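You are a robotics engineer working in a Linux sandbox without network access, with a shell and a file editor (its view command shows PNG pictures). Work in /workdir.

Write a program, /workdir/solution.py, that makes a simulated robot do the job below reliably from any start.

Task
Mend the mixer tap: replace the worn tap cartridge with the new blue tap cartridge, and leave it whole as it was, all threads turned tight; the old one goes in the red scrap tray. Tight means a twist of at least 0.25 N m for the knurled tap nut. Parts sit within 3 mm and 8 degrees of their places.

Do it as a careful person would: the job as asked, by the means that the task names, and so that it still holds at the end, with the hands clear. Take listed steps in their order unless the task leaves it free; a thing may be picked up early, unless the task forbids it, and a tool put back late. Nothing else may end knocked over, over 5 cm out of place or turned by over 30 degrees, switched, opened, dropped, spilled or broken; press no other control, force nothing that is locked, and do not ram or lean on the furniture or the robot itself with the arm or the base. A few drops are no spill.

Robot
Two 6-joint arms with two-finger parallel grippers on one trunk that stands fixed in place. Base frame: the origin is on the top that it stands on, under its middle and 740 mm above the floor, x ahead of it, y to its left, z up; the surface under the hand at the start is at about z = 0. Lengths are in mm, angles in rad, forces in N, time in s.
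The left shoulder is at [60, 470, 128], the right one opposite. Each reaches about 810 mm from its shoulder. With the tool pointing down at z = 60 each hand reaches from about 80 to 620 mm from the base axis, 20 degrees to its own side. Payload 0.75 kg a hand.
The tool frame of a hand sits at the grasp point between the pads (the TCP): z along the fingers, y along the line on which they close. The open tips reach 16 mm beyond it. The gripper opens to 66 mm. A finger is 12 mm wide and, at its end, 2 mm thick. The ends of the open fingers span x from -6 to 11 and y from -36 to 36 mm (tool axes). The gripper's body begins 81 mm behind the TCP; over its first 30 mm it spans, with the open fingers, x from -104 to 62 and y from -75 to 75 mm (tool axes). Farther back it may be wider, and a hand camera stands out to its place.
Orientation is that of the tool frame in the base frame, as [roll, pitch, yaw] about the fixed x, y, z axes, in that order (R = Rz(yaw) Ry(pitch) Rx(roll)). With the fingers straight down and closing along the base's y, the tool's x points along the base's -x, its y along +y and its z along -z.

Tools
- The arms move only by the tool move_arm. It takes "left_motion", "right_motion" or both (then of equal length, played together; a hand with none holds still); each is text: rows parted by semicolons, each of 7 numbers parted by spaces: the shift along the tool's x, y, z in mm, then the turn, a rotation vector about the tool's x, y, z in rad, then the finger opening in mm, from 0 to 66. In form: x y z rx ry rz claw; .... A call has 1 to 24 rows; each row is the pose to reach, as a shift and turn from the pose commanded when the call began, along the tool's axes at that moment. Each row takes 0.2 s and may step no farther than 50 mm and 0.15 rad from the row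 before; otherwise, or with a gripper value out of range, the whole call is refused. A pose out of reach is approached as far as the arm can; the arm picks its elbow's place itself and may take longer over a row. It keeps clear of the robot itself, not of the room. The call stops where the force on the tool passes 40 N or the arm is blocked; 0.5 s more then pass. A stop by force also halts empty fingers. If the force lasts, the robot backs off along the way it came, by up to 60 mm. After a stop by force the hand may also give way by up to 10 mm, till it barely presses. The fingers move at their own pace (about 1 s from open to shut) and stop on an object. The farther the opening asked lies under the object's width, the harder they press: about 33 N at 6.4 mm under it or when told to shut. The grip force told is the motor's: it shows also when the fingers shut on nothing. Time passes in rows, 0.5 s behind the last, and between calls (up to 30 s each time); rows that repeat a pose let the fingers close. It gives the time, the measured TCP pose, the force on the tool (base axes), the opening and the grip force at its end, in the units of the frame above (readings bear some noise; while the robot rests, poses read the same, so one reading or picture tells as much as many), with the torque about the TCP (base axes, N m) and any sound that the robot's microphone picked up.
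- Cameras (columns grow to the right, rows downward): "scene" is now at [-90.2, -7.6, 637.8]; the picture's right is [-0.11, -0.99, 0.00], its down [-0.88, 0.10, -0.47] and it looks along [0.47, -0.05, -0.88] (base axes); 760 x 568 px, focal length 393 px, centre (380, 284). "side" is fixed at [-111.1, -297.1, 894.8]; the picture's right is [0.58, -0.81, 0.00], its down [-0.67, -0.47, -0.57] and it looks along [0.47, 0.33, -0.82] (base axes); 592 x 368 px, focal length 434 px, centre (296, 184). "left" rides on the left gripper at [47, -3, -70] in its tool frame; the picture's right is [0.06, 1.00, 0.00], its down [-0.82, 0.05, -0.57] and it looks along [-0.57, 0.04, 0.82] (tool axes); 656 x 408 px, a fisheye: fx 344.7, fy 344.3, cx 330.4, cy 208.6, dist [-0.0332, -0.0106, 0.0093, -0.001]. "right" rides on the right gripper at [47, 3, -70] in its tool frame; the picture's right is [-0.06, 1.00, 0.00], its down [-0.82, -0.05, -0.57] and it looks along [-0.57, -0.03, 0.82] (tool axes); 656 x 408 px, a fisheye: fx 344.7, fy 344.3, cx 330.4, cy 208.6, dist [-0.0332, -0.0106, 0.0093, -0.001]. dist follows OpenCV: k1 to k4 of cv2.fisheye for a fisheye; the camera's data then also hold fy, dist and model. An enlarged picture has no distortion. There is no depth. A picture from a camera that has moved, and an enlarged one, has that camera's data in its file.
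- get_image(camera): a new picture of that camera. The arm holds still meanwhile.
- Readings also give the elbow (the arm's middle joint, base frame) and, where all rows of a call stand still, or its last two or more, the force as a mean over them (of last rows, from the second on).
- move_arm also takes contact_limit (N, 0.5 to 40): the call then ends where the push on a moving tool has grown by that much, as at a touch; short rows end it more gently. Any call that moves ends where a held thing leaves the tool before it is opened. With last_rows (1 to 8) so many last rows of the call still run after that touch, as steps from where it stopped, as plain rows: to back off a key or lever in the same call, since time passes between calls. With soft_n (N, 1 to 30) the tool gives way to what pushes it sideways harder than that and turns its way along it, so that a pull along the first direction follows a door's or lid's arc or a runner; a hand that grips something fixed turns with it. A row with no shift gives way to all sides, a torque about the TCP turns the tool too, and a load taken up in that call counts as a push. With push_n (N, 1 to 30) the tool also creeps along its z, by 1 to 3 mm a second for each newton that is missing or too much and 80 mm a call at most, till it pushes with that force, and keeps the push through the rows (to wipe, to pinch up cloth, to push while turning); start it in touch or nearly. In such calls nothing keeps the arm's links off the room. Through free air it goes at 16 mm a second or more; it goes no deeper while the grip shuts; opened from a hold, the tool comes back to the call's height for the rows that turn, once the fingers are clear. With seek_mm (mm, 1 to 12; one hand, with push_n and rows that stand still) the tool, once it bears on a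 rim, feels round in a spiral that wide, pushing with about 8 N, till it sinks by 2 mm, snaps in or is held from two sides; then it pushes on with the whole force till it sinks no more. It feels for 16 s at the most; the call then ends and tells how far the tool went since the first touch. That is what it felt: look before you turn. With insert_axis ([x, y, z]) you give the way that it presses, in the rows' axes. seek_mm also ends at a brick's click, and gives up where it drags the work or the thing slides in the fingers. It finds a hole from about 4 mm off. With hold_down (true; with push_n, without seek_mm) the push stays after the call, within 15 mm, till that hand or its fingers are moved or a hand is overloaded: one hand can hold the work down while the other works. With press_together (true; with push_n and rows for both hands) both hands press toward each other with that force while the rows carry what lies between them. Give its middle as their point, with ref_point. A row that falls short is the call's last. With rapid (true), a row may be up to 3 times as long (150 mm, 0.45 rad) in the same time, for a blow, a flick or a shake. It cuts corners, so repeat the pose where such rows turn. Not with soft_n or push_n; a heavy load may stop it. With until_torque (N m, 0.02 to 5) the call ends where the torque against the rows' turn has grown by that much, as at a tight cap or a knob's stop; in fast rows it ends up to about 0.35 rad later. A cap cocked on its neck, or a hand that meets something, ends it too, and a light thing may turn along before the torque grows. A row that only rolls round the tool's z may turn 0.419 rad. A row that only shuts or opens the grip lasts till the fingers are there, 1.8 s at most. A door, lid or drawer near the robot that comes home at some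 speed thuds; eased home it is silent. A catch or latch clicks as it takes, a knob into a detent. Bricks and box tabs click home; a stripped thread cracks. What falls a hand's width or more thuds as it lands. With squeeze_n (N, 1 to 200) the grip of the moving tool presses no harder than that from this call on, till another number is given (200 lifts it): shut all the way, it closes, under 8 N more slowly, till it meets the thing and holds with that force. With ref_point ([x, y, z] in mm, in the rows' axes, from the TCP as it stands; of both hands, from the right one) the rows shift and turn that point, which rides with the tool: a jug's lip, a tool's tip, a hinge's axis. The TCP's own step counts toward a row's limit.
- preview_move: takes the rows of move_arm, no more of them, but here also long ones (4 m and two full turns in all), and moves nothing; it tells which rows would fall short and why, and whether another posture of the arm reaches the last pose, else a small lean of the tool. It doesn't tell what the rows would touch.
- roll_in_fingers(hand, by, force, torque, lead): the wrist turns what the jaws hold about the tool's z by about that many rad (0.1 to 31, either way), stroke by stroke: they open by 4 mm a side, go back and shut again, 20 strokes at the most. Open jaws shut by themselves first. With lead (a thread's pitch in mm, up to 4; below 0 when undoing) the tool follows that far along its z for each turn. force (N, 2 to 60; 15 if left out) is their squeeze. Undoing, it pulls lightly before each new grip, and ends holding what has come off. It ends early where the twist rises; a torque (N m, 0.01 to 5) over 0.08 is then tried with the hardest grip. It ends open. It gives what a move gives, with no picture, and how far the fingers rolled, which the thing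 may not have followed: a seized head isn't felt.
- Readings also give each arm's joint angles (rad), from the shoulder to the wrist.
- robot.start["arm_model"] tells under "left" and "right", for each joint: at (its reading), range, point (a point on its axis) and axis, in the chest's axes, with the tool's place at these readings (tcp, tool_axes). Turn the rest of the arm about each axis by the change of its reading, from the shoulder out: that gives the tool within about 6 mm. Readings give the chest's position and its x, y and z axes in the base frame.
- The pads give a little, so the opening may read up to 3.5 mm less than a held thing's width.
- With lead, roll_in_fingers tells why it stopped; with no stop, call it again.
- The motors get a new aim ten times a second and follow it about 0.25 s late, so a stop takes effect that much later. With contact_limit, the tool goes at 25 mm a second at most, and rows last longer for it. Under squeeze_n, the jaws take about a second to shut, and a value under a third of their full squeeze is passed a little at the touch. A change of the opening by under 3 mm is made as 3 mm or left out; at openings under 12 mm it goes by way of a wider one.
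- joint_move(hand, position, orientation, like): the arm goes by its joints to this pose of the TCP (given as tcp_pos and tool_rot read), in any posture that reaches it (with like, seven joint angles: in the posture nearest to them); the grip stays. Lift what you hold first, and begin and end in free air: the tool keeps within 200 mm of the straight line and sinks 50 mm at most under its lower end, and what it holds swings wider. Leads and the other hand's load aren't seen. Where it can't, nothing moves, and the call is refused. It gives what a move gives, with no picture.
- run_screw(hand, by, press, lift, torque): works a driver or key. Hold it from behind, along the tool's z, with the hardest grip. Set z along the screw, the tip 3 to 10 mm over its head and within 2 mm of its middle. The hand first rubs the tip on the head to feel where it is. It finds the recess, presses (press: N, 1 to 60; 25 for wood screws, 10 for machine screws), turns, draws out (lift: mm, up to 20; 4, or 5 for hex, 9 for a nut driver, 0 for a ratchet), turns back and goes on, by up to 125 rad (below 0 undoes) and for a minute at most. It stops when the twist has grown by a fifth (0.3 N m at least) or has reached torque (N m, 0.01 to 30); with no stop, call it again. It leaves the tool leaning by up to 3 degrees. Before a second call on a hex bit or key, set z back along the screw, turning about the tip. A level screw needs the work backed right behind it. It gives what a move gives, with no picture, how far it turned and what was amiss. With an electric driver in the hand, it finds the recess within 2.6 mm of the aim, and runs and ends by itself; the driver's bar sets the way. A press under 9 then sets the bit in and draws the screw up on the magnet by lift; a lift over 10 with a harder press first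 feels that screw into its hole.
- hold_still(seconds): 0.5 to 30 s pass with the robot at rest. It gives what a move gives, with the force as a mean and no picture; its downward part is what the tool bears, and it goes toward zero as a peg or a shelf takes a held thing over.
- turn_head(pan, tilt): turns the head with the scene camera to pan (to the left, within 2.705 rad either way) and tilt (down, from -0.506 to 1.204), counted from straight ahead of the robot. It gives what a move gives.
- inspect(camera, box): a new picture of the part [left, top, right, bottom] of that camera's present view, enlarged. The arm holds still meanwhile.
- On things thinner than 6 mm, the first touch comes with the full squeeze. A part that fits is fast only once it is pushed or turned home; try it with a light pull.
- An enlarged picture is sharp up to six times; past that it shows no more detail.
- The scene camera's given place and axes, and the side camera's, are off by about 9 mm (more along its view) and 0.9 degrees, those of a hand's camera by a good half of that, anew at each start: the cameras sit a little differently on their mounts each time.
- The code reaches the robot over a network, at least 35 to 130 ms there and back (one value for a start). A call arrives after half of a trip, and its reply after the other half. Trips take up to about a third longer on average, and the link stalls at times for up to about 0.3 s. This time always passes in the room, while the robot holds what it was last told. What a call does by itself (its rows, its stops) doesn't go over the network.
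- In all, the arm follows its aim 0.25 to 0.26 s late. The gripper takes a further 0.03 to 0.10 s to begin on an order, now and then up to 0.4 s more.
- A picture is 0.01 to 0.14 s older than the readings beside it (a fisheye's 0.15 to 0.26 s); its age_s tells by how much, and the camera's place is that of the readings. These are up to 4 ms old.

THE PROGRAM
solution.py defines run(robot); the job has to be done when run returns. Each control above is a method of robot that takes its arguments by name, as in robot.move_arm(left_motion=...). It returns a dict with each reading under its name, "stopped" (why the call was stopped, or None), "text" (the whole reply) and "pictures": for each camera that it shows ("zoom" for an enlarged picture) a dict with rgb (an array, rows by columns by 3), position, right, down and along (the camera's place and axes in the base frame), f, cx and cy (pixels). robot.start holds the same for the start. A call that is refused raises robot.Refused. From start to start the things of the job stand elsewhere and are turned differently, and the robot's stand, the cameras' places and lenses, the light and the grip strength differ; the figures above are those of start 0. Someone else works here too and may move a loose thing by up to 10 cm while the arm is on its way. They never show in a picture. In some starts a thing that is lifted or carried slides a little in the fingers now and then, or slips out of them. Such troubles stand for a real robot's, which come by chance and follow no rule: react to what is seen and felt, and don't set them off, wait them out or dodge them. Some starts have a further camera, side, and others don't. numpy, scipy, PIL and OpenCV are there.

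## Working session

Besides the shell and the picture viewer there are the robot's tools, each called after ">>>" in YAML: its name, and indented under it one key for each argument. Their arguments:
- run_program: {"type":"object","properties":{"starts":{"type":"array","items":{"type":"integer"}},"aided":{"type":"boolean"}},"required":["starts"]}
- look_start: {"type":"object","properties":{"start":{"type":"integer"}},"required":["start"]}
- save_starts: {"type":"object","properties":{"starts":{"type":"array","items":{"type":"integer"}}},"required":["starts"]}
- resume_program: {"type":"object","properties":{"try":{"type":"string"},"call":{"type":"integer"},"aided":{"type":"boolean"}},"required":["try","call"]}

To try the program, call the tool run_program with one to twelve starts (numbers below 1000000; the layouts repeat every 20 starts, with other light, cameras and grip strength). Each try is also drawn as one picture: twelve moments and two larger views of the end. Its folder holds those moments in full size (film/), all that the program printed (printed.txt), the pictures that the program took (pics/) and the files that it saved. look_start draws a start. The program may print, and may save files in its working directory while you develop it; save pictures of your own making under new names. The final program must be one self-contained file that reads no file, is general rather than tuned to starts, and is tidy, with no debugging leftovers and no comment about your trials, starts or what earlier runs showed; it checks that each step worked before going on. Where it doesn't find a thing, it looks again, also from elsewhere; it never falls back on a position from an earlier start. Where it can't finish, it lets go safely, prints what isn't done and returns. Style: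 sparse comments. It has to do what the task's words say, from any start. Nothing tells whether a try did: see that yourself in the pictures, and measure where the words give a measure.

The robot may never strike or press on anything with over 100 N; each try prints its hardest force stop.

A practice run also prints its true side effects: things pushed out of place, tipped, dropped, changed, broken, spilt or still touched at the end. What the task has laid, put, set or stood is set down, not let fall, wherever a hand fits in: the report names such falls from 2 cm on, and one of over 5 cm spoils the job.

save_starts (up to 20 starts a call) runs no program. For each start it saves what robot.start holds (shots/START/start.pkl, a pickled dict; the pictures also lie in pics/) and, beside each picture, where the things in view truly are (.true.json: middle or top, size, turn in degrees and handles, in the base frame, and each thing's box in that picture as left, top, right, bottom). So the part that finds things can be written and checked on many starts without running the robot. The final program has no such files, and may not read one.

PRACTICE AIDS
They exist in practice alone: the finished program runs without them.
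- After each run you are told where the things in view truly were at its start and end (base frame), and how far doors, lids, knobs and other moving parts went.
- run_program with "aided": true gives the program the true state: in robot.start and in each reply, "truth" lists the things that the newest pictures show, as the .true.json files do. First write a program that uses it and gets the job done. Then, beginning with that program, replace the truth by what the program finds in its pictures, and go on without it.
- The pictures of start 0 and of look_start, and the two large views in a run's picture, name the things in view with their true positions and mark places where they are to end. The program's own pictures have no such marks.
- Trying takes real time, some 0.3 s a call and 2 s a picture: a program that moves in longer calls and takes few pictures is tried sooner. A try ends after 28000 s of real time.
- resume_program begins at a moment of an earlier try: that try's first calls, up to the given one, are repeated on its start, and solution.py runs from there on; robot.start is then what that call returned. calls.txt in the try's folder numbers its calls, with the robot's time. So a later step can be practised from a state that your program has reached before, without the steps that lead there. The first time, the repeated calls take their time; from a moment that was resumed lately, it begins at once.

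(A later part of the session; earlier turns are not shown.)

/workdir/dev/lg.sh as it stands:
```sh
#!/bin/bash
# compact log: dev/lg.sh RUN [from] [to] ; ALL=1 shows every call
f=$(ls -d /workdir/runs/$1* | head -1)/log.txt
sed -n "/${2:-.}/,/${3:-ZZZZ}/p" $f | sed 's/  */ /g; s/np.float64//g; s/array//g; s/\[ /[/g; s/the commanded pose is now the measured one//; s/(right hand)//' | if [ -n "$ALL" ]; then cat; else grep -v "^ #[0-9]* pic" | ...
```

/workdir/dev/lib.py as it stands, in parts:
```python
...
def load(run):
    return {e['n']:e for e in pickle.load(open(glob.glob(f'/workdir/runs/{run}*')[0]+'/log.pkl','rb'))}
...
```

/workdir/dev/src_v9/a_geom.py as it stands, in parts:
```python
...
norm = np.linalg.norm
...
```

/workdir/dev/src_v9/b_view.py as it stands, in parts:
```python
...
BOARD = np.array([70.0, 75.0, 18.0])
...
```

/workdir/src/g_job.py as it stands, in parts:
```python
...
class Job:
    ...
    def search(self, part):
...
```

```bash
cd /workdir && cat src/d_shape.py src/e_parts.py; cat dev/lib.py
```

```text
# ---------------------------------------------------------------- the parts' shapes

class Shape:
    """A turned profile of (radius, z) corners, and bars between two ends of (x, half width, low z, high z)."""

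    def __init__(self, profile=(), bars=(), dots=(), marks=()):
        self.profile = np.reshape(profile, (-1, 2)).astype(float)
        self.bars = np.reshape(bars, (-1, 2, 4)).astype(float)
        self.solid = np.zeros((900, 400), np.uint8)
        if len(profile):
            cv2.fillPoly(self.solid, [np.round(self.profile * 10).astype(np.int32)], 1)
            self.solid = cv2.erode(self.solid, np.ones((3, 3)), borderType=cv2.BORDER_REFLECT)
            self.solid[:2] = 0
        lines = [self.line(a, b) for a, b in zip(marks, np.roll(marks, 1, 0))]
        for r, *middle in [(r, 0, 0, z) for r, z in self.profile if r > 0] + list(dots):
            a = np.linspace(0, 2 * np.pi, int(3 * r + 12), endpoint=False)
            radial = np.stack([np.cos(a), np.sin(a), 0 * a], 1)
            lines.append(np.c_[r * radial + middle, np.cross(UP, radial)])
        for bar in self.bars:
            a, b = np.array([[[x, w, low], [x, w, high], [x, -w, high], [x, -w, low]] for x, w, low, high in bar])
            for k in range(4):
                lines += [self.line(a[k], b[k]), self.line(a[k - 1], a[k]), self.line(b[k - 1], b[k])]
        self.lines = np.vstack(lines)
        self.place(np.eye(4))

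    def place(self, frame):
        self.frame, self.points = frame, apply(frame, self.lines[:, :3])
        self.height, self.radius = self.points[:, 2].max(), norm(self.points[:, :2], axis=1).max()
        self.middle = 0.8 * self.height * UP
        self.size = norm(self.points - self.middle, axis=1).max()

    def resting(self, tipped):
        """The shape as it lies on a flat top when it is tipped like that."""
        other = copy.copy(self)
        other.place(shift(z=-apply(tipped, self.points)[:, 2].min()) @ tipped)
        return other

    @staticmethod
    def line(a, b):
        count = max(1, int(norm(b - a) / 1.5))
        t = (np.arange(count)[:, None] + 0.5) / count
        return np.c_[a + t * (b - a), np.tile(unit(b - a), (count, 1))]

    def contains(self, points):
        r, z = np.hypot(points[..., 0], points[..., 1]), points[..., 2]
        out = self.solid[np.clip(z * 10 + 0.5, 0, 899).astype(int), np.clip(r * 10 + 0.5, 0, 399).astype(int)] > 0
        for a, b in self.bars:
            t = (points[..., 0] - a[0]) / (b[0] - a[0])
            w, low, high = (a[k] + t * (b[k] - a[k]) for k in (1, 2, 3))
            out |= (abs(t - 0.5) < 0.499) & (abs(points[..., 1]) < w - 0.05) & (z > low + 0.05) & (z < high - 0.05)
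        return out

    def edges(self, eye):
        """Points and directions of the edges and outlines that show from the eye."""
        lines, eye = [self.lines], apply(inv(self.frame), eye)
        for (r, z), (r2, z2) in zip(self.profile, self.profile[1:]):
            if 0 < r == r2 < norm(eye[:2]) and z2 > z + 3:
                for side in (-1, 1):
                    p = turn(side * np.arccos(r / norm(eye[:2])) * UP) @ (r * unit(eye * [1, 1, 0]))
                    lines.append(self.line(p + z * UP, p + z2 * UP))
        lines = np.vstack(lines)
        rays = lines[:, None, :3] + unit(eye - lines[:, None, :3]) * np.arange(0.4, 100, 0.8)[:, None]
        lines = lines[~self.contains(rays).any(1)]
        across = unit(lines[:, :3] - eye) @ np.linalg.svd(eye[None])[2][1:].T * norm(eye)
        lines = lines[np.sort(np.unique(np.round(across / 1.8), axis=0, return_index=True)[1])]
        return apply(self.frame, lines[:, :3]), lines[:, 3:] @ self.frame[:3, :3].T


def crossings(view, T, P, D):
    uv = view.pix(apply(T, P))
    d = view.pix(apply(T, P + 0.2 * D)) - uv
    return uv, np.stack([d[:, 1], -d[:, 0]], 1) / np.maximum(norm(d, axis=1, keepdims=True), 1e-6)


def slope(image, uv, n, step):
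    return norm(sample(image, uv + step * n) - sample(image, uv - step * n), axis=-1)


def best_guess(view, shape, guesses, blur):
    """Of poses that differ little, the one whose edges fall best on the picture's, and its score."""
    guesses = inv(view.T) @ np.array(guesses)
    P, D = shape.edges(inv(guesses[len(guesses) // 2])[:3, 3])
    P, D = P[::1 + len(P) // 150], D[::1 + len(P) // 150]
    moved = lambda points: view.pix(points @ guesses[:, :3, :3].transpose(0, 2, 1) + guesses[:, None, :3, 3])
    uv = moved(P)
    n = unit((moved(P + 0.2 * D) - uv)[..., ::-1] * [1, -1] + 1e-9)
    image = cv2.GaussianBlur(view.log, (0, 0), blur)
    across, along = slope(image, uv, n, blur), slope(image, uv, n[..., ::-1] * [1, -1], blur)
    score = (np.minimum(across, 0.3) - np.minimum(along, 0.3)) * view.shows(uv) * sample(view.fresh, uv)
    return view.T @ guesses[score.mean(1).argmax()], score.mean(1).max()


def fit_shape(view, shape, guess, prior, spread, reaches=(5, 3, 2, 1.5)):
    """Refines a pose on the picture's edges. spread: how far it may differ from the prior, in its own axes."""
    X = guess
    for reach in reaches:
        T = inv(view.T) @ X
        P, D = shape.edges(inv(T)[:3, 3])
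        uv, n = crossings(view, T, P, D)
        steps = np.arange(-reach - 1.5, reach + 1.6, 0.5)
        v = profiles(view.log, uv, n, steps)
        rise = norm(v[:, 4:] - v[:, :-4], axis=-1)
        before, here, after = rise[:, :-2], rise[:, 1:-1], rise[:, 2:]
        merit = (here >= before) * (here > after) * np.minimum(here, 0.4) * np.exp(-(steps[3:-3] / reach) ** 2)
        i, k = np.arange(len(P)), merit.argmax(1)
        part = (after - before)[i, k] / np.maximum(2 * here - before - after, 1e-6)[i, k]
        seen = uv + (steps[3:-3][k] + 0.25 * np.clip(part, -1, 1))[:, None] * n
        shown = view.shows(uv, 5)
        ok = shown & (merit[i, k] > 0) & (here[i, k] > 0.09) & (sample(view.fresh, uv[None])[0] > 0.5)

        def residuals(x):
            E = inv(prior) @ X @ nudge(x)
            off = np.r_[E[:3, 3], rotvec(E[:3, :3])] / spread
            return np.r_[((view.pix(apply(T @ nudge(x), P)) - seen) * n).sum(1)[ok], off * (1 + abs(off))]

        fit = solve(residuals, soft=0.5)
        X = X @ nudge(fit.x)
    return X, (abs(fit.fun[:-6]) < 0.8).sum() / max(shown.sum(), 40)


def around(T, centre, span, step):
    """Poses on a grid about T, turned about a point of its own."""
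    ranges = [np.linspace(-a, a, 2 * int(round(a / b)) + 1) * (a >= b / 2) for a, b in zip(span, step)]
    grid = np.stack(np.meshgrid(*ranges), -1).reshape(-1, 6)
    E = np.tile(np.eye(4), (len(grid), 1, 1))
    E[:, :3, :3] = turn(grid[:, 3:])
    E[:, :3, 3] = grid[:, :3] + centre - E[:, :3, :3] @ centre
    return T @ E


def scan(view, shape, X, span, size, limit=np.inf):
    """The best pose on a grid of that size within the span."""
    step = np.array([1, 1, 1, 1 / shape.size, 1 / shape.size, 1 / shape.radius])
    scale = view.f / norm(apply(X, shape.middle) - view.T[:3, 3])
    poses = around(X, shape.middle, np.minimum(span, limit * step), size * step)
    return best_guess(view, shape, poses, max(1.0, 0.45 * size * scale))


def best(fits):
    return max(fits, key=lambda fit: fit[1])


def fit_part(view, shape, colour, guess, span, spread):
    """A part's pose within span of the guess and how well it fits, from 0 to 1."""
    spread, rough = np.array(spread, float), scan(view, shape, guess, span, 3.5)[0]
    starts = [guess] + [scan(view, shape, X, span, 1.2, 3.5)[0] for X in (guess, rough)]
    X, quality = best(fit_shape(view, shape, X, guess, spread) for X in starts)
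    if span[5]:
        turned = best_guess(view, shape, [X @ spin(a) for a in np.linspace(-0.4, 0.4, 41)], 1.5)[0]
        X, quality = best([(X, quality), fit_shape(view, shape, turned, guess, spread, (2, 1.5))])
    inside = view.covered(apply(X, shape.points))
    return X, quality * (inside.any() and view.mask(colour)[inside].mean() > 0.15)


NUT = Shape([(21.5, 0), (24.9, 0), (24.9, 26.2), (23.85, 27.3), (9.9, 27.3), (9.9, 24), (21.5, 24)])
RING = Shape([(10.3, 0), (14.9, 0), (14.9, 8.9), (14.4, 9.4), (10.3, 9.4)])
DOME = Shape([(26, 0), (28, 0), (28, 58.1), (25, 61.2), (8, 61.2), (8, 59), (26, 59)])
CARTRIDGE = Shape([(0, 0), (15.5, 0), (15.5, 39), (14.5, 40), (9, 40), (9, 53.2), (8, 54.2), (0, 54.2)],
                  [(-3.9, 3.9, 54.2, 80.3), (3.9, 3.9, 54.2, 80.3), (-19.3, 3.2, 16, 34.7), (-15, 3.2, 16, 34.7)])
LEVER = Shape([], [(-15.5, 15.1, 0, 19.4), (15.5, 15.1, 0, 19.4), (-83.3, 11.4, 15, 19.4), (-15.5, 14.9, 14, 19.4),
                   (-14.8, 14, 19.4, 20.5), (14.4, 14, 19.4, 20.5), (-82.2, 10.3, 19.4, 20.5), (-16.2, 13.8, 19.4, 20.5)],
              [(2.5, 0, 4, 21.2), (2.5, 0, -4, 21.2)], 4.4 * np.array([(1, 1, 0), (1, -1, 0), (-1, -1, 0), (-1, 1, 0)]))
WHOLE_TAP = Shape([], [(-83.3, 11.4, 182, 187), (15.5, 15.1, 181, 187), (-124, 16, 75, 85.4), (-28, 16, 70, 85.4)])


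def lug_angle(view, X):
    """By which quarter turn the pose of a cartridge that is seen from above misses its lug."""
    lug = np.array([[x, y, z] for x in (-18.5, -17.5) for y in (-2, 0, 2) for z in (18, 26, 34)])
    body = CARTRIDGE.lines[norm(CARTRIDGE.lines[:, :2], axis=1) < 15.6, :3]
    outline = cv2.convexHull(view.project(apply(X, body * [1.05, 1.05, 1])).astype(np.float32))
    scores = []
    for quarter in range(4):
        uv = view.project(apply(X @ spin(quarter * np.pi / 2), lug))
        clear = np.array([cv2.pointPolygonTest(outline, (u, v), False) < 0 for u, v in uv]) & view.shows(uv)
        scores.append((sample(view.mask("blue"), uv[None])[0, clear].sum() + 0.4) / (clear.sum() + 1))
    say("lug", np.array(scores))
    return np.argmax(scores) * np.pi / 2


class Part:
    """seat: its height on the tap; entry: how far above that it first meets a tight place; push: what seats it;
    grip: the point by which it is held when upright; waists: the same when tipped, the best first;
    sides: the ways in which it can rest, each with the side to turn it onto next."""

    def __init__(self, name, shape, colour, seat, entry, push, grip, waists, sides):
        self.name, self.shape, self.colour = name, shape, colour
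        self.seat, self.entry, self.push, self.waists = seat, entry, push, waists
        self.sides, self.after = [shape.resting(tipped) for tipped, _ in sides], [after for _, after in sides]
        self.grasp = downward(grip)
        self.opening = gape(self.width(self.grasp))
        self.round = not len(shape.bars)
        self.spot, self.side, self.last = None, 0, None

    def lay(self, X, side):
        self.spot, self.side, self.last = X, side, X[:3, 3]

    def spins(self, side):
        """Whether it looks the same however it is turned when it rests on that side."""
        return self.round and side != 1

    def width(self, grasp):
        """The opening at which the fingers hold it with the tool at that pose on it."""
        pads = block((0, 7, 3), (-33, 33, 133), (-8, 15, 7))
        return 2 * abs(pads[self.shape.contains(apply(grasp, pads)), 1]).max(initial=0)

    def grasps(self, side):
        """The ways to hold it as it rests: cost, the tool's pose on its spot, and the side to put it down on."""
        frame = self.sides[side].frame
        if not side:
            quarters = (0,) if self.round else (0, 2) if self.shape is LEVER else (0, 1, -1, 2)
            for lean, quarter in itertools.product((0, 0.3, -0.3, 0.55, -0.55, 0.75, -0.75), quarters):
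                cost = 10 * abs(lean) + abs(quarter) + 3 * bool(lean or quarter)
                yield cost, frame @ spin(quarter * np.pi / 2) @ self.grasp @ pitch(lean), 0
                if self.shape is LEVER:
                    yield cost + 12, frame @ pose(p=self.waists[1]) @ spin(quarter * np.pi / 2) @ downward(9 * UP) @ pitch(lean), 0
                elif self.shape is CARTRIDGE and abs(lean) > 0.5:
                    for eighth in (0, np.pi / 4):
                        yield cost + 12, frame @ spin(quarter * np.pi / 2 + eighth) @ downward(32 * UP) @ pitch(lean) @ shift(-3.5, 0, -9), 0
            return
        onward = frame[:3, :3] @ self.sides[self.after[side]].frame[2, :3]
        for rank, waist in enumerate(self.waists):
            above = downward(apply(frame, waist), np.arctan2(onward[1], onward[0]))
            for lean, yaw in itertools.product((0, 0.3, -0.3, 0.55, -0.55, 0.72, 0.8, -0.8), (0, np.pi)):
                grasp = above @ pitch(lean) @ spin(yaw) @ shift(-3.5, 0, -9)
                if lean > 0.7 and not rank:
                    yield 8 - 10 * lean, grasp, self.after[side]
                else:
                    yield 20 + 10 * abs(lean) + 3 * rank, grasp, side


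def gape(width):
    return min(66, max(30, width + 16))


def parts():
    """The tap's parts from the bottom up, and the new cartridge."""
    axial = lambda *heights: [z * UP for z in heights]
    two = [(np.eye(4), 0), (pitch(np.pi / 2), 0)]
    three = two + [(pitch(np.pi), 1)]
    five = [(pitch(-0.2), 0)] + three[1:] + [(bank(side * np.pi / 2) @ spin(side * 0.054), 1) for side in (-1, 1)]
    worn, new = (Part(name, CARTRIDGE, colour, 100, 28, 12, (2.5, 0, 72), axial(26, 8, 47, 68), two)
                 for name, colour in (("worn cartridge", "wood"), ("blue cartridge", "blue")))
    nut = Part("nut", NUT, "warm", 117, 13, 6, (0.5, 0, 20), axial(14), three)
    ring = Part("ring", RING, "red", 144, 10.5, 4, (2, 0, 17), axial(5), two)
    dome = Part("dome", DOME, "grey", 100, 44, 5, (2, 0, 48), axial(33, 12, 52), three)
    lever = Part("lever", LEVER, "grey", 167, 13.5, 18, (2, 0, 17), [(0, 0, 10), (-40, 0, 17.5), (-76, 0, 17.5)], five)
    return worn, nut, ring, dome, lever, new


import sys,pickle,glob,json,time
exec("".join(open(f).read() for f in sorted(glob.glob('/workdir/src/[a-y]_*.py'))))
np.set_printoptions(precision=2, suppress=True, linewidth=220)
sys.path.insert(0,'/workdir/dev')
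from mont import mont
def load(run):
    return {e['n']:e for e in pickle.load(open(glob.glob(f'/workdir/runs/{run}*')[0]+'/log.pkl','rb'))}
def truth(e,name):
    for t in e['truth'] or []:
        if name in t['name'] and 'centre' in t: return t
def save(ims,cols=3,w=None,names=None,path='/workdir/pics/m.png'):
    cv2.imwrite(path,mont([np.clip(i,0,255).astype(np.uint8)[:,:,::-1] for i in ims],cols,w,names))
def dots(im,uv,col=(0,255,255),r=1):
    for p in np.reshape(uv,(-1,2)):
        if np.isfinite(p).all() and abs(p).max()<5000: cv2.circle(im,(int(p[0]*16),int(p[1]*16)),int(r*16),col,-1,cv2.LINE_AA,4)
import itertools
def grid(T,**ax):
    keys='x y z rx ry rz'.split(); out=[]
    for c in itertools.product(*[ax.get(k,[0]) for k in keys]): out.append(T@nudge(np.array(c,float)))
    return out
def vw(e):
    v=View(e['pic']); 
    if e['cam']!='scene': v.T=e['T']@e['mount']
    return v
def draw(v,shape,X,zoom=1):
    im=v.rgb.astype(np.uint8).copy(); P,D=shape.edges((inv(X)@v.T)[:3,3]); uv=v.project(apply(X,P))
    c=(uv.min(0)+uv.max(0))/2; h=max(uv.max(0)-uv.min(0))/2*1.15; s=328/h
    im=cv2.warpAffine(im,np.array([[s,0,328-s*c[0]],[0,s,328-s*c[1]]]),(656,656),flags=cv2.INTER_CUBIC)
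    dots(im,(uv-c)*s+328,(0,255,255),1.2); return im
def measure(build,p0,items,free,rounds=4,spread=np.array([9,9,9,.02,.02,.02])):
    p=dict(p0); Xs=[X for v,X in items]
    for it in range(rounds):
        sh=build(**p); obs=[]
        for i,(v,X0) in enumerate(items):
            Xs[i],q=fit_shape(v,sh,Xs[i],X0,spread,reaches=(4,2.5) if it<2 else (2.5,2)); obs.append((fit_shape.last,q))
        # sensitivities of the edge points by nearest correspondence
        rows=[];rhs=[]
        shs={k:build(**{**p,k:p[k]+0.02}) for k in free}
        for i,(v,X0) in enumerate(items):
            (P,seen,n,res),q=obs[i]; T=inv(v.T)@Xs[i]
            idx=np.array([np.argmin(norm(sh.lines[:,:3]-a,axis=1)) for a in P]); on=norm(sh.lines[idx,:3]-P,axis=1)<1e-6
            f=lambda Q,T=T:((v.pix(apply(T,Q))-seen)*n).sum(1)
            r0=f(P); J=np.zeros((len(P),len(free)+6*len(items)))
            for j,k in enumerate(free):
                if len(shs[k].lines)==len(sh.lines): J[:,j]=(f(P+shs[k].lines[idx,:3]-sh.lines[idx,:3])-r0)/0.02
            for j in range(6): J[:,len(free)+6*i+j]=(f(P,T@nudge(np.eye(6)[j]*1e-4))-r0)/1e-4
            w=on/np.sqrt(1+(r0/1.0)**2)
            rows.append(J*w[:,None]); rhs.append(-r0*w)
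            Jp=np.zeros((6,J.shape[1])); Jp[:,len(free)+6*i:len(free)+6*i+6]=np.diag(1/spread); rows.append(Jp); E=inv(X0)@Xs[i]; rhs.append(-np.r_[E[:3,3],rotvec(E[:3,:3])]/spread)
        rows.append(np.eye(len(free),rows[0].shape[1])); rhs.append(np.zeros(len(free)))
        d=np.linalg.lstsq(np.vstack(rows),np.concatenate(rhs),rcond=None)[0]
        for j,k in enumerate(free): p[k]+=d[j]
        for i in range(len(items)): Xs[i]=Xs[i]@nudge(d[len(free)+6*i:][:6])
    print({k:round(float(x),2) for k,x in p.items()},[round(o[1],2) for o in obs])
    return build(**p),Xs
def start(e,name,sh,h,rng=6,ry=[0]):
    v=vw(e); t=truth(e,name); X=upright(np.array(t['centre'])-[0,0,h/2])
    a=np.arange(-rng,rng+.1,1.)
    X2=best_guess(v,sh,grid(X,x=a,y=a,z=np.arange(-4,4.1,2),ry=ry),2.0)
    return v,X2
tap=upright([350,-150,0])
def seen(e,sp=False):
    v=View(e['pic']); g=fit_board(v,inv(tap)@e['T']@e['mount'],8,sp)
    if g is None: return None
    v.T=g[0]; return v
def shot(s):
    st=pickle.load(open(f'/workdir/shots/{s}/start.pkl','rb'))
    T={}
    for f in glob.glob(f'/workdir/shots/{s}/pics/*.true.json'):
        tr=json.load(open(f)); tr=tr if isinstance(tr,list) else tr['things']
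        for t in tr:
            if 'centre' in t: T[t['name']]=t
    return st,T
def classes(v):
    im=np.zeros_like(v.rgb)
    for k,c in dict(mat=(0,110,0),red=(255,0,0),blue=(0,0,255),brass=(255,255,0),wood=(170,100,40),grey=(200,200,200)).items(): im[v.mask(k)>0]=c
    return im

def rec(run):
    out=[]
    with open(glob.glob(f'/workdir/runs/{run}*')[0]+'/record.pkl','rb') as f:
        while True:
            try: out.append(pickle.load(f))
            except (EOFError,pickle.UnpicklingError): return out
def rv(e):
    p=e['reply']['pictures']; v=View(p.get('zoom') or p['scene'])
    if e['kw'].get('camera') not in ('scene',None): v.T=e['T']@e['mount']
    return v
```

```bash
cd /workdir && cat > dev/x6.py <<'E'
import re,glob,pickle,numpy as np
np.set_printoptions(precision=1,suppress=True,linewidth=200)
seen={}
for d in sorted(glob.glob('/workdir/runs/0[12]*_start*')):
    try:
        L=open(d+'/log.txt').read(); st=pickle.load(open(d+'/record.pkl','rb'))
    except Exception: continue
    s=int(d.split('start')[1])
    m=re.search(r'tap candidates (.*)',L); j=re.search(r'sight jump \[(.*?)\]',L)
    if not m or not j: continue
    c=re.findall(r"\(([-\d.]+)\), '\[([-\d. ]+)\|",m[1]); 
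    if not c: continue
    c=max(c,key=lambda a:float(a[0])); head=np.array(c[1].split(),float)[:2]
    jump=np.array(j[1].split(),float)
    true=[t for t in st['truth'] if t['name']=='chrome dome']
    if not true: continue
    true=np.array(true[0]['centre'])[:2]
    seen[s]=np.r_[head-true,head-jump[:2]-true,jump[2]]
A=np.array(list(seen.values())); print(len(A)); print('mean',A.mean(0)); print('sd',A.std(0)); print('max',abs(A).max(0))
for w in (0,.3,.4,.5,.6,.7,.8,1): e=(1-w)*A[:,:2]+w*A[:,2:4]; print(w,np.sqrt((e**2).mean(0)),np.linalg.norm(e,axis=1).max().round(1))
E
python dev/x6.py; grep -h -m1 -A6 "grasp left" runs/02[789]_start*/log.txt | grep -A0 "on table" | awk '{print}' | python -c "
import sys,re,numpy as np
A=[]
for l in sys.stdin:
    m=re.search(r'\[([-\d. ]+)\|.*\] ([\d.]+) TRUE c=([-\d]+) ([-\d]+)',l)
    if m: p=np.array(m[1].split(),float); A.append([p[0]-int(m[3]),p[1]-int(m[4]),p[2],float(m[2])])
np.set_printoptions(precision=2,suppress=True,linewidth=200); print(np.array(A).T)"
```

```text
68
mean [ 0.7  0.9 -0.6 -1.2 -0.7]
sd [9.1 9.3 4.7 5.3 2. ]
max [29.5 20.4  8.8 13.5  4.7]
0 [9.2 9.3] 31.1
0.3 [6.1 6.8] 19.7
0.4 [5.2 6. ] 16.0
0.5 [4.4 5.5] 13.5
0.6 [3.8 5. ] 12.2
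0.7 [3.5 4.8] 12.3
0.8 [3.6 4.8] 12.5
1 [4.7 5.5] 13.5
[[ -8.8    5.1    2.7   18.4   13.6   20.1   30.    -0.1   21.    13.    -7.3    0.    28.3   21.8   -2.4  -21.1  -63.   -20.7   14.1  -20.3   22.     6.6    2.7   14.9   30.5 ]
 [-13.5   17.2   25.9    1.1  -11.3   26.   -16.2   -0.8   -2.9    2.9    8.9   -1.     5.7   27.   -15.5   12.4  -12.9  -16.    21.9    7.4   -0.2   -3.7    4.9    1.6   18.3 ]
 [ -0.    -0.3    1.3    1.2   -1.4   -1.4    0.3    1.3   -0.3   -3.     0.1    0.9    1.2   -2.3    1.3    6.7    0.3  -14.8    0.5    1.9    1.9   -0.4   -1.2    1.3    3.7 ]
 [  0.71   0.86   0.82   0.83   0.79   0.8    0.65   0.82   0.82   0.84   0.83   0.8    0.77   0.78   0.8    0.58   0.75   0.71   0.8    0.84   0.82   0.83   0.82   0.85   0.31]]
```

```bash
cd /workdir && grep -c "NO BOARD" runs/029_start*/log.txt | tr '\n' ' '; echo; grep -h "NO BOARD" runs/02[89]_start*/log.txt | head -20; cat dev/main.py dev/spy.py | head -150
```

```text
runs/029_start50/log.txt:4 runs/029_start58/log.txt:0 runs/029_start59/log.txt:0 runs/029_start60/log.txt:0 runs/029_start61/log.txt:0 runs/029_start62/log.txt:0 runs/029_start63/log.txt:0 runs/029_start64/log.txt:0 runs/029_start65/log.txt:0 runs/029_start66/log.txt:1 runs/029_start67/log.txt:0 runs/029_start68/log.txt:0 
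   sight NO BOARD tool [2.5 -0.7 223.5 | 1.7 0.2 0.8]
   sight NO BOARD tool [0.3 3.2 194.5 | -1.8 -2.6 0.9]
   sight NO BOARD tool [1.4 -0.9 180.8 | -2.2 -4.5 0.8]
   sight NO BOARD tool [3.1 -0.7 157.4 | 0.1 0.1 -0.0]
   sight NO BOARD tool [0.8 0.6 145.8 | -0.0 0.1 0.2]
   sight NO BOARD tool [0.1 0.6 157.1 | 0.4 0.3 -0.2]
   sight NO BOARD tool [-0.5 0.2 139.9 | 0.2 -0.2 -0.1]
   sight NO BOARD tool [0.9 0.3 162.7 | -0.2 -0.4 -0.1]
   sight NO BOARD tool [1.8 -1.4 256.9 | 0.6 -0.5 -0.0]
   sight NO BOARD tool [4.4 -1.9 227.8 | 0.2 -1.3 0.2]
   sight NO BOARD tool [2.8 -0.7 210.4 | -0.4 0.6 -0.2]
   sight NO BOARD tool [2.9 -0.3 180.0 | 0.0 0.0 -0.1]
   sight NO BOARD tool [3.5 -1.8 221.0 | -1.0 1.3 -0.4]
   sight NO BOARD tool [2.7 0.6 201.3 | -0.4 -0.2 -0.1]
   sight NO BOARD tool [1.2 -1.1 224.3 | -0.1 -0.1 0.6]
def run(robot):
    replay = ()
    if REPLAY:
        import glob
        replay = records(glob.glob(f"/workdir/runs/{REPLAY[0]}*")[0] + "/record.pkl")[:REPLAY[1] + 1]
    spy = Spy(robot, replay)
    try:
        spy.job = Job(spy)
        spy.job.mend()
        print("calls", spy.n)
    except Exception:
        say(traceback.format_exc()); print(traceback.format_exc()[-600:])
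# ---- development only
import pickle, json, time, traceback, sys
np.set_printoptions(precision=2, suppress=True, linewidth=250)
_LOGF = None
def say(*a):
    global _LOGF
    if _LOGF is None: _LOGF = open("log.txt", "w")
    print(*a, file=_LOGF, flush=True)
def show(T):
    return "[%.1f %.1f %.1f | %.1f %.1f %.1f]" % (*T[:3, 3], *np.degrees([T[0, 2], T[1, 2], np.arctan2(T[1, 0], T[0, 0])]))
class Spy:
    KEYS = {"lever": "mixer lever", "dome": "chrome dome", "ring": "hot limit ring", "nut": "knurled tap nut", "worn cartridge": "worn tap cartridge", "blue cartridge": "blue tap cartridge"}
    def __init__(s, robot, replay=()):
        s.r, s.start, s.Refused, s.n, s.job, s.replay = robot, robot.start, robot.Refused, 0, None, list(replay)
        if s.replay: s.start = s.replay.pop(0)
        s.dropped = []
        s.out = open("record.pkl", "wb"); s.keep(dict(s.start))
        s.truth = {t["name"]: t for t in s.start.get("truth") or [] if "centre" in t}
        s.origin = np.array(s.truth["chrome dome"]["centre"]) * [1, 1, 0] if "chrome dome" in s.truth else None
    def keep(s, item):
        pickle.dump(item, s.out); s.out.flush()
    def true(s, part, tap=None):
        t = s.truth.get(s.KEYS[part.name])
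        if not t or s.origin is None: return ""
        c = np.array(t["centre"]) - s.origin + (0 if tap is not None or s.job.tap is None else s.job.tap[:3, 3])
        return "TRUE c=%.0f %.0f %.0f foot=%.0f yaw=%.0f tilt=%.0f" % (*c, t["foot_top_z"][0], (t["yaw"] + 270) % 360 - 180, t["tilt"])
    def meddle(s, kw):
        """Deliberate drops, to practise on."""
        side = "left" if "left_motion" in kw else "right"
        a = getattr(s.job, side)
        if not DROPS or not a.load or len(kw) > 1: return kw
        rows = np.array([r.split() for r in kw[side + "_motion"].split(";")], float)
        if len(rows) < 4 or norm(rows[-1, :3]) < 25 or rows[:, 6].max() > a.held - 3: return kw
        rng = np.random.default_rng(int(abs(sum(s.start["right_tcp_pos"])) * 10) + 1000 * s.n + DROPS.get("seed", 0))
        name = a.load.name
        if s.dropped.count(name) >= 1 or rng.random() > DROPS.get(name.split()[-1], DROPS["all"]): return kw
        s.dropped.append(name)
        k = rng.integers(1, min(len(rows), 14))
        at = a.T @ nudge(rows[k])
        clear = at[2, 3] > 70 and (norm(gap(at, s.job.tap)[:2]) > 30 or at[2, 3] > s.job.top + 60)
        tip = rng.uniform(-0.35, 0.35) * (rng.random() < 0.6) * clear
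        out = rows[:k + 1].copy()
        out[:, 4] += np.clip(tip, -0.02 * (1 + np.arange(k + 1)), 0.02 * (1 + np.arange(k + 1)))
        extra = [out[-1] + [0, 0, 0, 0, (tip - (out[-1, 4] - rows[k, 4])) * t, 0, 0] for t in (0.34, 0.67, 1)] if tip else []
        out = np.vstack([out] + extra)
        if not tip: out[-1:, 6] = min(66, a.held + 7)
        hold = np.tile(out[-1], (6, 1)); hold[:3, 6] = min(66, a.held + 7); hold[3:, 6] = a.claw
        say("! DROP", name, show(inv(s.job.tap) @ at), round(tip, 2))
        return a.motion(np.vstack([out, hold]))
    def __getattr__(s, name):
        def call(**kw):
            old = bool(s.replay)
            if old:
                e = s.replay.pop(0); r = e["reply"]
                if e["name"] != name: raise RuntimeError(f"replay differs at {s.n + 1}: {e['name']} / {name}")
            else:
                if name == "move_arm": kw = s.meddle(kw)
                r = getattr(s.r, name)(**kw)
            s.n += 1
            for t in r.get("truth") or []:
                if "centre" in t: s.truth[t["name"]] = t
            side = "left" if "left_motion" in kw or kw.get("camera") == "left" else "right"
            a = s.job and getattr(s.job, side)
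            s.keep(dict(n=s.n, name=name, kw=kw, reply=dict(r), T=a and a.T, mount=a and a.mount, tap=s.job and s.job.tap, hold=s.job and s.job.hold))
            if "right_tcp_pos" in r:
                extra = [l for l in r["text"].split("\n") if not l.startswith(("left_", "right_", "chest", "head", "time", "right joints", "left joints", "stops so"))]
                opts = {k: (np.round(v, 2) if k == "insert_axis" else v) for k, v in kw.items() if not k.endswith("motion")}
                mo = kw.get("right_motion") or kw.get("left_motion") or ""
                last = np.array(mo.split(";")[-1].split(), float) if mo else ""
                g = lambda k: r[f"{side}_{k}"]
                say(f"  #{s.n} t={r['time']} {side[0]} {mo.count(';') + 1 if mo else name} {last} {opts or ''} p={g('tcp_pos')} w={g('grip_width')} g={g('grip_force')} F={g('wrist_force')} T={g('wrist_torque')} {' | '.join(extra)}")
            else:
                say(f"  #{s.n} pic {kw}")
            return r
        return call
def records(path):
    out = []
    with open(path, "rb") as f:
        while True:
            try: out.append(pickle.load(f))
            except (EOFError, pickle.UnpicklingError): return out
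```

```bash
cd /workdir && ALL=1 W=330 dev/lg.sh 029_start50 "#79[0-9] " "#817 " | cut -c1-330 | tail -42; grep -n "stopped in row" runs/029_start62/log.txt | cut -c1-400
```

```text
 #793 t=1101.9 r 1 [-0.13 0.82 9.11 -0. -0. -0. 36. ] p=[41.8, -195.0, 28.5] w=35.9 g=0.1 F=[-1.5, 0.8, 2.1] T=[-0.06, -0.08, -0.12] 
 #794 t=1102.7 r 1 [-0.26 -0.1 4.04 0. 0. 0. 36. ] p=[44.0, -194.7, 25.3] w=35.9 g=0.1 F=[-1.4, 1.3, 2.2] T=[-0.1, -0.09, -0.09] 
 #795 t=1103.5 r 1 [0.42 0.15 2.23 -0. 0. 0. 36. ] p=[46.2, -194.2, 23.4] w=35.9 g=0.2 F=[-0.5, 0.5, 2.1] T=[-0.06, -0.07, -0.07] 
 #796 pic {'camera': 'right', 'box': [110, 0, 550, 240]}
 on table lever [51.7 -197.0 2.3 | 2.7 -0.5 -0.4] 0.71 TRUE c=14 -210 15 foot=-4 yaw=91 tilt=90
 #797 t=1104.8 r 1 [1.01 -0.56 0.03 -0. -0.02 -0.01 36. ] p=[48.3, -194.3, 21.3] w=35.9 g=0.0 F=[-1.8, 3.4, -0.9] T=[0.01, -0.13, 0.01] 
 #798 t=1105.6 r 1 [0.98 -0.67 -3.05 0.01 -0.01 0. 36. ] p=[48.1, -194.8, 22.4] w=35.9 g=0.0 F=[-2.2, 3.9, -2.5] T=[-0.03, -0.12, -0.01] 
 #799 t=1106.4 r 1 [0.33 -1.19 0.01 0. -0.01 0. 36. ] p=[47.8, -193.8, 23.3] w=35.9 g=0.1 F=[-2.3, 2.6, -2.3] T=[-0.01, -0.15, 0.01] 
 #800 t=1107.7 r 2 [0. 0. 0. 0. 0. 0. 0.] p=[47.6, -193.7, 23.3] w=20.5 g=29.9 F=[-1.6, 2.5, 0.4] T=[-0.06, -0.11, -0.05] 
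 #801 t=1109.6 r 6 [20.9 -0.16 -21.98 -0. 0. 0. 0. ] p=[49.0, -197.0, 51.1] w=20.5 g=30.1 F=[0.0, 0.6, -4.3] T=[0.04, 0.06, 0.1] 
 #802 pic {'camera': 'right', 'box': [110, 0, 550, 240]}
 in hand lever [-1.8 -10.4 8.1 | -0.0 57.3 -179.6] 0.62 at [-141.2 -85.9 45.1 | 1.1 -57.3 1.0] TRUE c=-182 -95 43 foot=24 yaw=102 tilt=91 [0.62]
 #803 pic {'camera': 'scene'}
 spot [60.0 -200.0 0.0 | 0.0 0.0 134.0] 147.61541415543138
 #804 t=1114.9 r 18 [24.42 -12.37 -20.34 0.21 -0.44 1.92 0. ] p=[51.9, -182.3, 85.4] w=20.5 g=29.8 F=[-2.7, 3.6, -3.3] T=[-0.04, -0.08, -0.1] 
 #805 t=1117.3 r 9 [12.54 15.85 24.97 -0.12 -0.05 0.63 0. ] p=[52.3, -176.4, 57.4] w=20.5 g=30.1 F=[-0.2, 0.2, 1.6] T=[-0.05, -0.07, -0.11] 
 #806 pic {'camera': 'right', 'box': [110, 0, 550, 240]}
 in hand lever [-2.3 -10.3 8.7 | 0.6 57.3 179.1] 0.58 at [-137.0 -81.2 45.2 | -40.2 40.7 -154.1] TRUE c=-148 -71 82 foot=30 yaw=136 tilt=89 [0.58]
 #807 t=1118.6 r 2 [16.67 -3.86 8.33 0.02 0.01 -0.03 0. ] p=[51.2, -182.5, 39.8] w=20.5 g=29.8 F=[-0.7, 1.1, 1.6] T=[0.0, 0.0, -0.1] 
 #808 t=1119.4 r 1 [0.63 -0.02 3.75 0. 0. -0. 0. ] p=[52.5, -181.5, 36.3] w=20.5 g=30.0 F=[-0.8, -0.7, 1.7] T=[-0.01, -0.06, -0.08] 
 #809 t=1120.2 r 1 [-0.69 0.16 2.16 -0. -0. 0.01 0. ] p=[54.5, -181.7, 34.3] w=20.5 g=30.2 F=[-0.6, -1.7, 1.1] T=[-0.01, -0.09, -0.13] 
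 #810 t=1121.8 r 5 [0. 0. 0. 0. 0. 0. 0.] {'push_n': 4, 'insert_axis': ([0.71, 0.03, 0.71])} p=[53.9, -179.6, 27.6] w=20.5 g=29.7 F=[0.9, -2.4, 5.0] T=[0.02, -0.02, -0.07] 
 #811 t=1123.3 r 5 [0. 0. 0. 0. 0. 0. 0.] {'push_n': 4, 'insert_axis': ([0.71, 0.02, 0.7 ])} p=[54.0, -179.1, 27.6] w=20.5 g=30.6 F=[0.3, -1.1, 5.2] T=[0.04, -0.07, -0.15] 
 down [59.8 -199.7 -0.8 | -0.3 -0.1 133.7] TRUE c=50 -190 52 foot=0 yaw=136 tilt=91
 #812 t=1125.4 r 2 [0. 0. 0. 0. 0. 0. 36.5] p=[54.0, -179.1, 27.6] w=36.3 g=0.0 F=[-0.5, 1.2, -1.0] T=[0.03, -0.13, -0.05] 
 #813 t=1127.9 r 10 [-0.67 0.33 -84.17 0. -0. 0. 36.5 ] p=[14.4, -222.5, 80.9] w=36.3 g=0.1 F=[-0.3, 0.8, -4.2] T=[0.05, 0.1, 0.14] 
 #814 pic {'right_motion': '-86.9046 -2.8224 -57.9562 0.3373 0.0543 0.4238 36.5000; -88.1357 -0.8741 -30.6772 0.6884 0.0766 0.8154 36.5000; -89.2655 0.8405 -3.5476 1.0595 0.0733 1.1636 36.5000; 7.5940 -3.5989 81.9553 1.0576 0.0748 1.1611 36.5000'}
 grasp right [-8.1 -0.0 20.7 | 43.1 0.0 -0.0] 1 0 46.0
 #815 t=1131.9 r 18 [-59.53 68.81 26.73 1.06 0.07 1.16 46. ] p=[5.9, -132.8, 122.3] w=46.4 g=0.1 F=[2.0, -6.0, 0.2] T=[0.06, -0.04, -0.02] right hand out of reach, approached as far as the arm can: row 16 (row 16: the arm would meet the robot's body; short by 6.0 mm and 0.017 rad)
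! travel 17 rad)
right joints allow a turn about the tool's z of: [0.349, -0.349]
chest position: [-0.0, 0.0, 127.8]
chest axes: [[1.0, 0.0, 0.0], [0.0, 1.0, 0.0], [0.0, 0.0, 1.0]]
head pan, tilt: [-0.25, 1.1]
 #816 t=1132.7 r 2 [13.45 3.29 15.21 0.02 -0.01 0.03 46. ] p=[5.8, -132.7, 122.3] w=46.4 g=0.1 F=[2.1, -4.0, -0.2] T=[0.02, -0.03, 0.02] right hand out of reach, approached as far as the arm can: row 1 (row 1: the arm would meet the robot's body; short by 21.0 mm and 0.035 rad)
! travel 35 rad)
right joints allow a turn about the tool's z of: [0.349, -0.349]
chest position: [-0.0, 0.0, 127.8]
chest axes: [[1.0, 0.0, 0.0], [0.0, 1.0, 0.0], [0.0, 0.0, 1.0]]
head pan, tilt: [-0.25, 1.1]
! RECOVER lever the right arm was stopped on its way [-194.3 -31.1 120.7 | 27.0 -25.8 136.8]
 #817 t=1133.9 r 2 [0. 0. 0. 0. 0. 0. 36.5] p=[5.7, -132.6, 122.3] w=36.3 g=0.1 F=[1.3, -4.6, -0.5] T=[0.01, -0.06, 0.02] 
537:  #411 t=644.3 r 6 [ 0.  0.  0.  0.  0.  0. 39.] {'push_n': 6, 'insert_axis': array([-0.02,  0.01,  1.  ]), 'seek_mm': 3} p=[201.1, -102.9, 134.7] w=47.7 g=25.9 F=[-0.5, -0.9, -4.7] T=[0.28, -0.16, 0.01] the right tool went since the first touch: [-0.1, -2.2, -8.3] | stopped in row 6 (right hand): the force on the tool passed its limit at 40 N (the readings are from after the stop); the comman
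569:  #433 t=697.4 r 21 [ 0.   0.   0.   0.   0.   2.7 39. ] {'until_torque': 0.2} p=[199.1, -103.4, 130.6] w=47.7 g=25.7 F=[-0.8, -0.2, -0.5] T=[0.09, -0.33, -0.33] stopped in row 19 (right hand): the torque grew by the amount asked; the commanded pose is now the measured one
570:   turned 19.32 [0.4 -0.3 134.1 | 0.3 0.6 93.8] [ 0.09 -0.33 -0.33] stopped in row 19 (right hand): the torque grew by the amount asked; the commanded pose is now the measured one
```

```bash
cd /workdir && grep -h -A1 "   preview" runs/02[6789]_start*/log.txt | cut -c1-420 | head -12; sed -n 520,540p runs/029_start62/log.txt | cut -c1-260 | sed 's/  */ /g'
```

```text
   preview 14 right hand would fall short: row 1 (row 1: joint 5 at its end (1 is at the shoulder); short by 6.0 mm and 0.017 rad; another posture of the arm reaches the last pose)
   grasp right [-29.8 29.8 -14.8 | 27.6 -27.6 -45.0] 0 0 46.0
--
   preview 14 right hand would fall short: row 1 (row 1: joint 5 at its end (1 is at the shoulder); short by 5.0 mm and 0.017 rad; another posture of the arm reaches the last pose)
   grasp right [-29.8 29.8 -14.8 | 27.6 -27.6 -45.0] 0 0 46.0
--
   preview 14 left hand would fall short: row 12, 13, 14 (row 12: joint 6 at its end (1 is at the shoulder); short by 8.0 mm and 1.204 rad; another posture of the arm reaches the last pose)
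   grasp left [42.5 0.0 -47.5 | -57.3 0.0 0.0] 1 1 40.0
--
   preview 16 left hand would fall short: row 1, 2 (row 1: joint 5 at its end (1 is at the shoulder); short by 11.0 mm and 0.017 rad; another posture of the arm reaches the last pose)
   grasp left [-30.7 -0.0 -16.6 | 39.9 0.0 -0.0] 1 0 46.0
--
! stuck [0.8 2.2 11.7 | -0.1 -0.9 -0.2]
 #400 t=631.5 r 3 [ 0.99 -1.73 -15.32 0.02 0. -0. 39. ] p=[198.6, -106.3, 146.7] w=47.7 g=25.8 F=[-0.8, -1.6, -3.7] T=[0.1, -0.01, -0.02] 
 #401 pic {'camera': 'right', 'box': [110, 0, 550, 240]}
 sight jump [ 0.43 -0.23 -0.02] tool [0.3 -3.6 149.7 | 0.7 0.9 -0.2]
 in hand nut [-0.9 0.1 2.8 | -0.1 0.1 -0.0] 0.64 at [-1.3 -3.8 132.5 | 0.6 1.0 -0.2] TRUE c=-1 -4 147 foot=132 yaw=-88 tilt=1 [0.64]
 #402 t=632.9 r 1 [-0.94 3.46 -4.6 -0.02 -0.01 -0. 39. ] p=[200.3, -102.7, 152.1] w=47.7 g=26.3 F=[0.2, -0.4, -1.9] T=[-0.08, 0.06, 0.0] 
 #403 pic {'camera': 'right', 'box': [110, 0, 550, 240]}
 sight jump [-0.18 -0.12 0.24] tool [1.9 -0.2 155.4 | 0.3 0.2 -0.2]
 in hand nut [-1.0 0.1 2.9 | -0.1 0.0 -0.0] 0.71 at [0.3 -0.1 138.3 | 0.2 0.2 -0.2] TRUE c=0 0 152 foot=139 yaw=-88 tilt=0 [0.71]
 #404 t=634.2 r 1 [ 0.31 0.08 2.32 -0. -0. -0. 39. ] p=[201.2, -101.3, 152.2] w=47.7 g=26.6 F=[0.7, -0.6, -1.2] T=[-0.07, 0.09, -0.03] 
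 #405 t=635.1 r 1 [ 1.17 -1.35 4.45 0.01 0. -0. 39. ] p=[200.5, -99.7, 149.4] w=47.7 g=26.3 F=[1.7, 3.7, 0.2] T=[-0.1, 0.09, 0.02] 
 #406 t=635.9 r 1 [ 0.48 -2.98 2.63 0.01 0.01 0. 39. ] p=[199.8, -101.5, 147.3] w=47.7 g=25.7 F=[1.2, 3.7, 0.1] T=[0.13, -0.04, -0.02] 
 #407 t=636.8 r 1 [-0.15 -1.16 0.52 0.01 0. 0. 39. ] p=[199.0, -103.4, 146.5] w=47.7 g=26.1 F=[1.2, 3.5, -0.3] T=[0.12, -0.11, -0.03] 
 #408 t=637.6 r 1 [-0.93 0.75 -0.01 -0. 0. 0. 39. ] p=[198.8, -103.9, 146.4] w=47.7 g=26.6 F=[-0.4, 0.4, -0.6] T=[0.15, -0.03, 0.0] 
 #409 t=638.5 r 1 [-1.12 1.25 -0.01 -0. 0. 0. 39. ] p=[198.7, -103.9, 146.4] w=47.7 g=26.0 F=[-0.4, -1.6, -0.8] T=[0.13, -0.07, -0.01] 
 #410 t=639.3 r 1 [-1.22 1.27 -0.01 -0. -0. 0. 39. ] p=[199.8, -103.9, 148.0] w=47.7 g=25.8 F=[-2.0, -5.5, -3.2] T=[0.09, -0.09, 0.05] 
 lined up [-0.1 -1.3 17.2 | 0.1 0.3 -0.1]
 #411 t=644.3 r 6 [ 0. 0. 0. 0. 0. 0. 39.] {'push_n': 6, 'insert_axis': array([-0.02, 0.01, 1. ]), 'seek_mm': 3} p=[201.1, -102.9, 134.7] w=47.7 g=25.9 F=[-0.5, -0.9, -4.7] T=[0.28, -0.16, 0.01] the right tool went since the first touch: [-0.1, -2.2, 
 #412 t=646.1 r 6 [ 0. 0. 0. 0. 0. 0. 39.] {'push_n': 6, 'insert_axis': array([-0.02, 0.01, 1. ])} p=[201.3, -102.6, 134.6] w=47.7 g=25.8 F=[-0.9, -3.1, 5.3] T=[-0.06, -0.01, 0.02] 
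 pressed [1.4 0.2 3.9 | -0.1 -0.1 -0.2] [-0.9 -3.1 5.3]
 #413 pic {'camera': 'right', 'box': [110, 0, 550, 240]}
```

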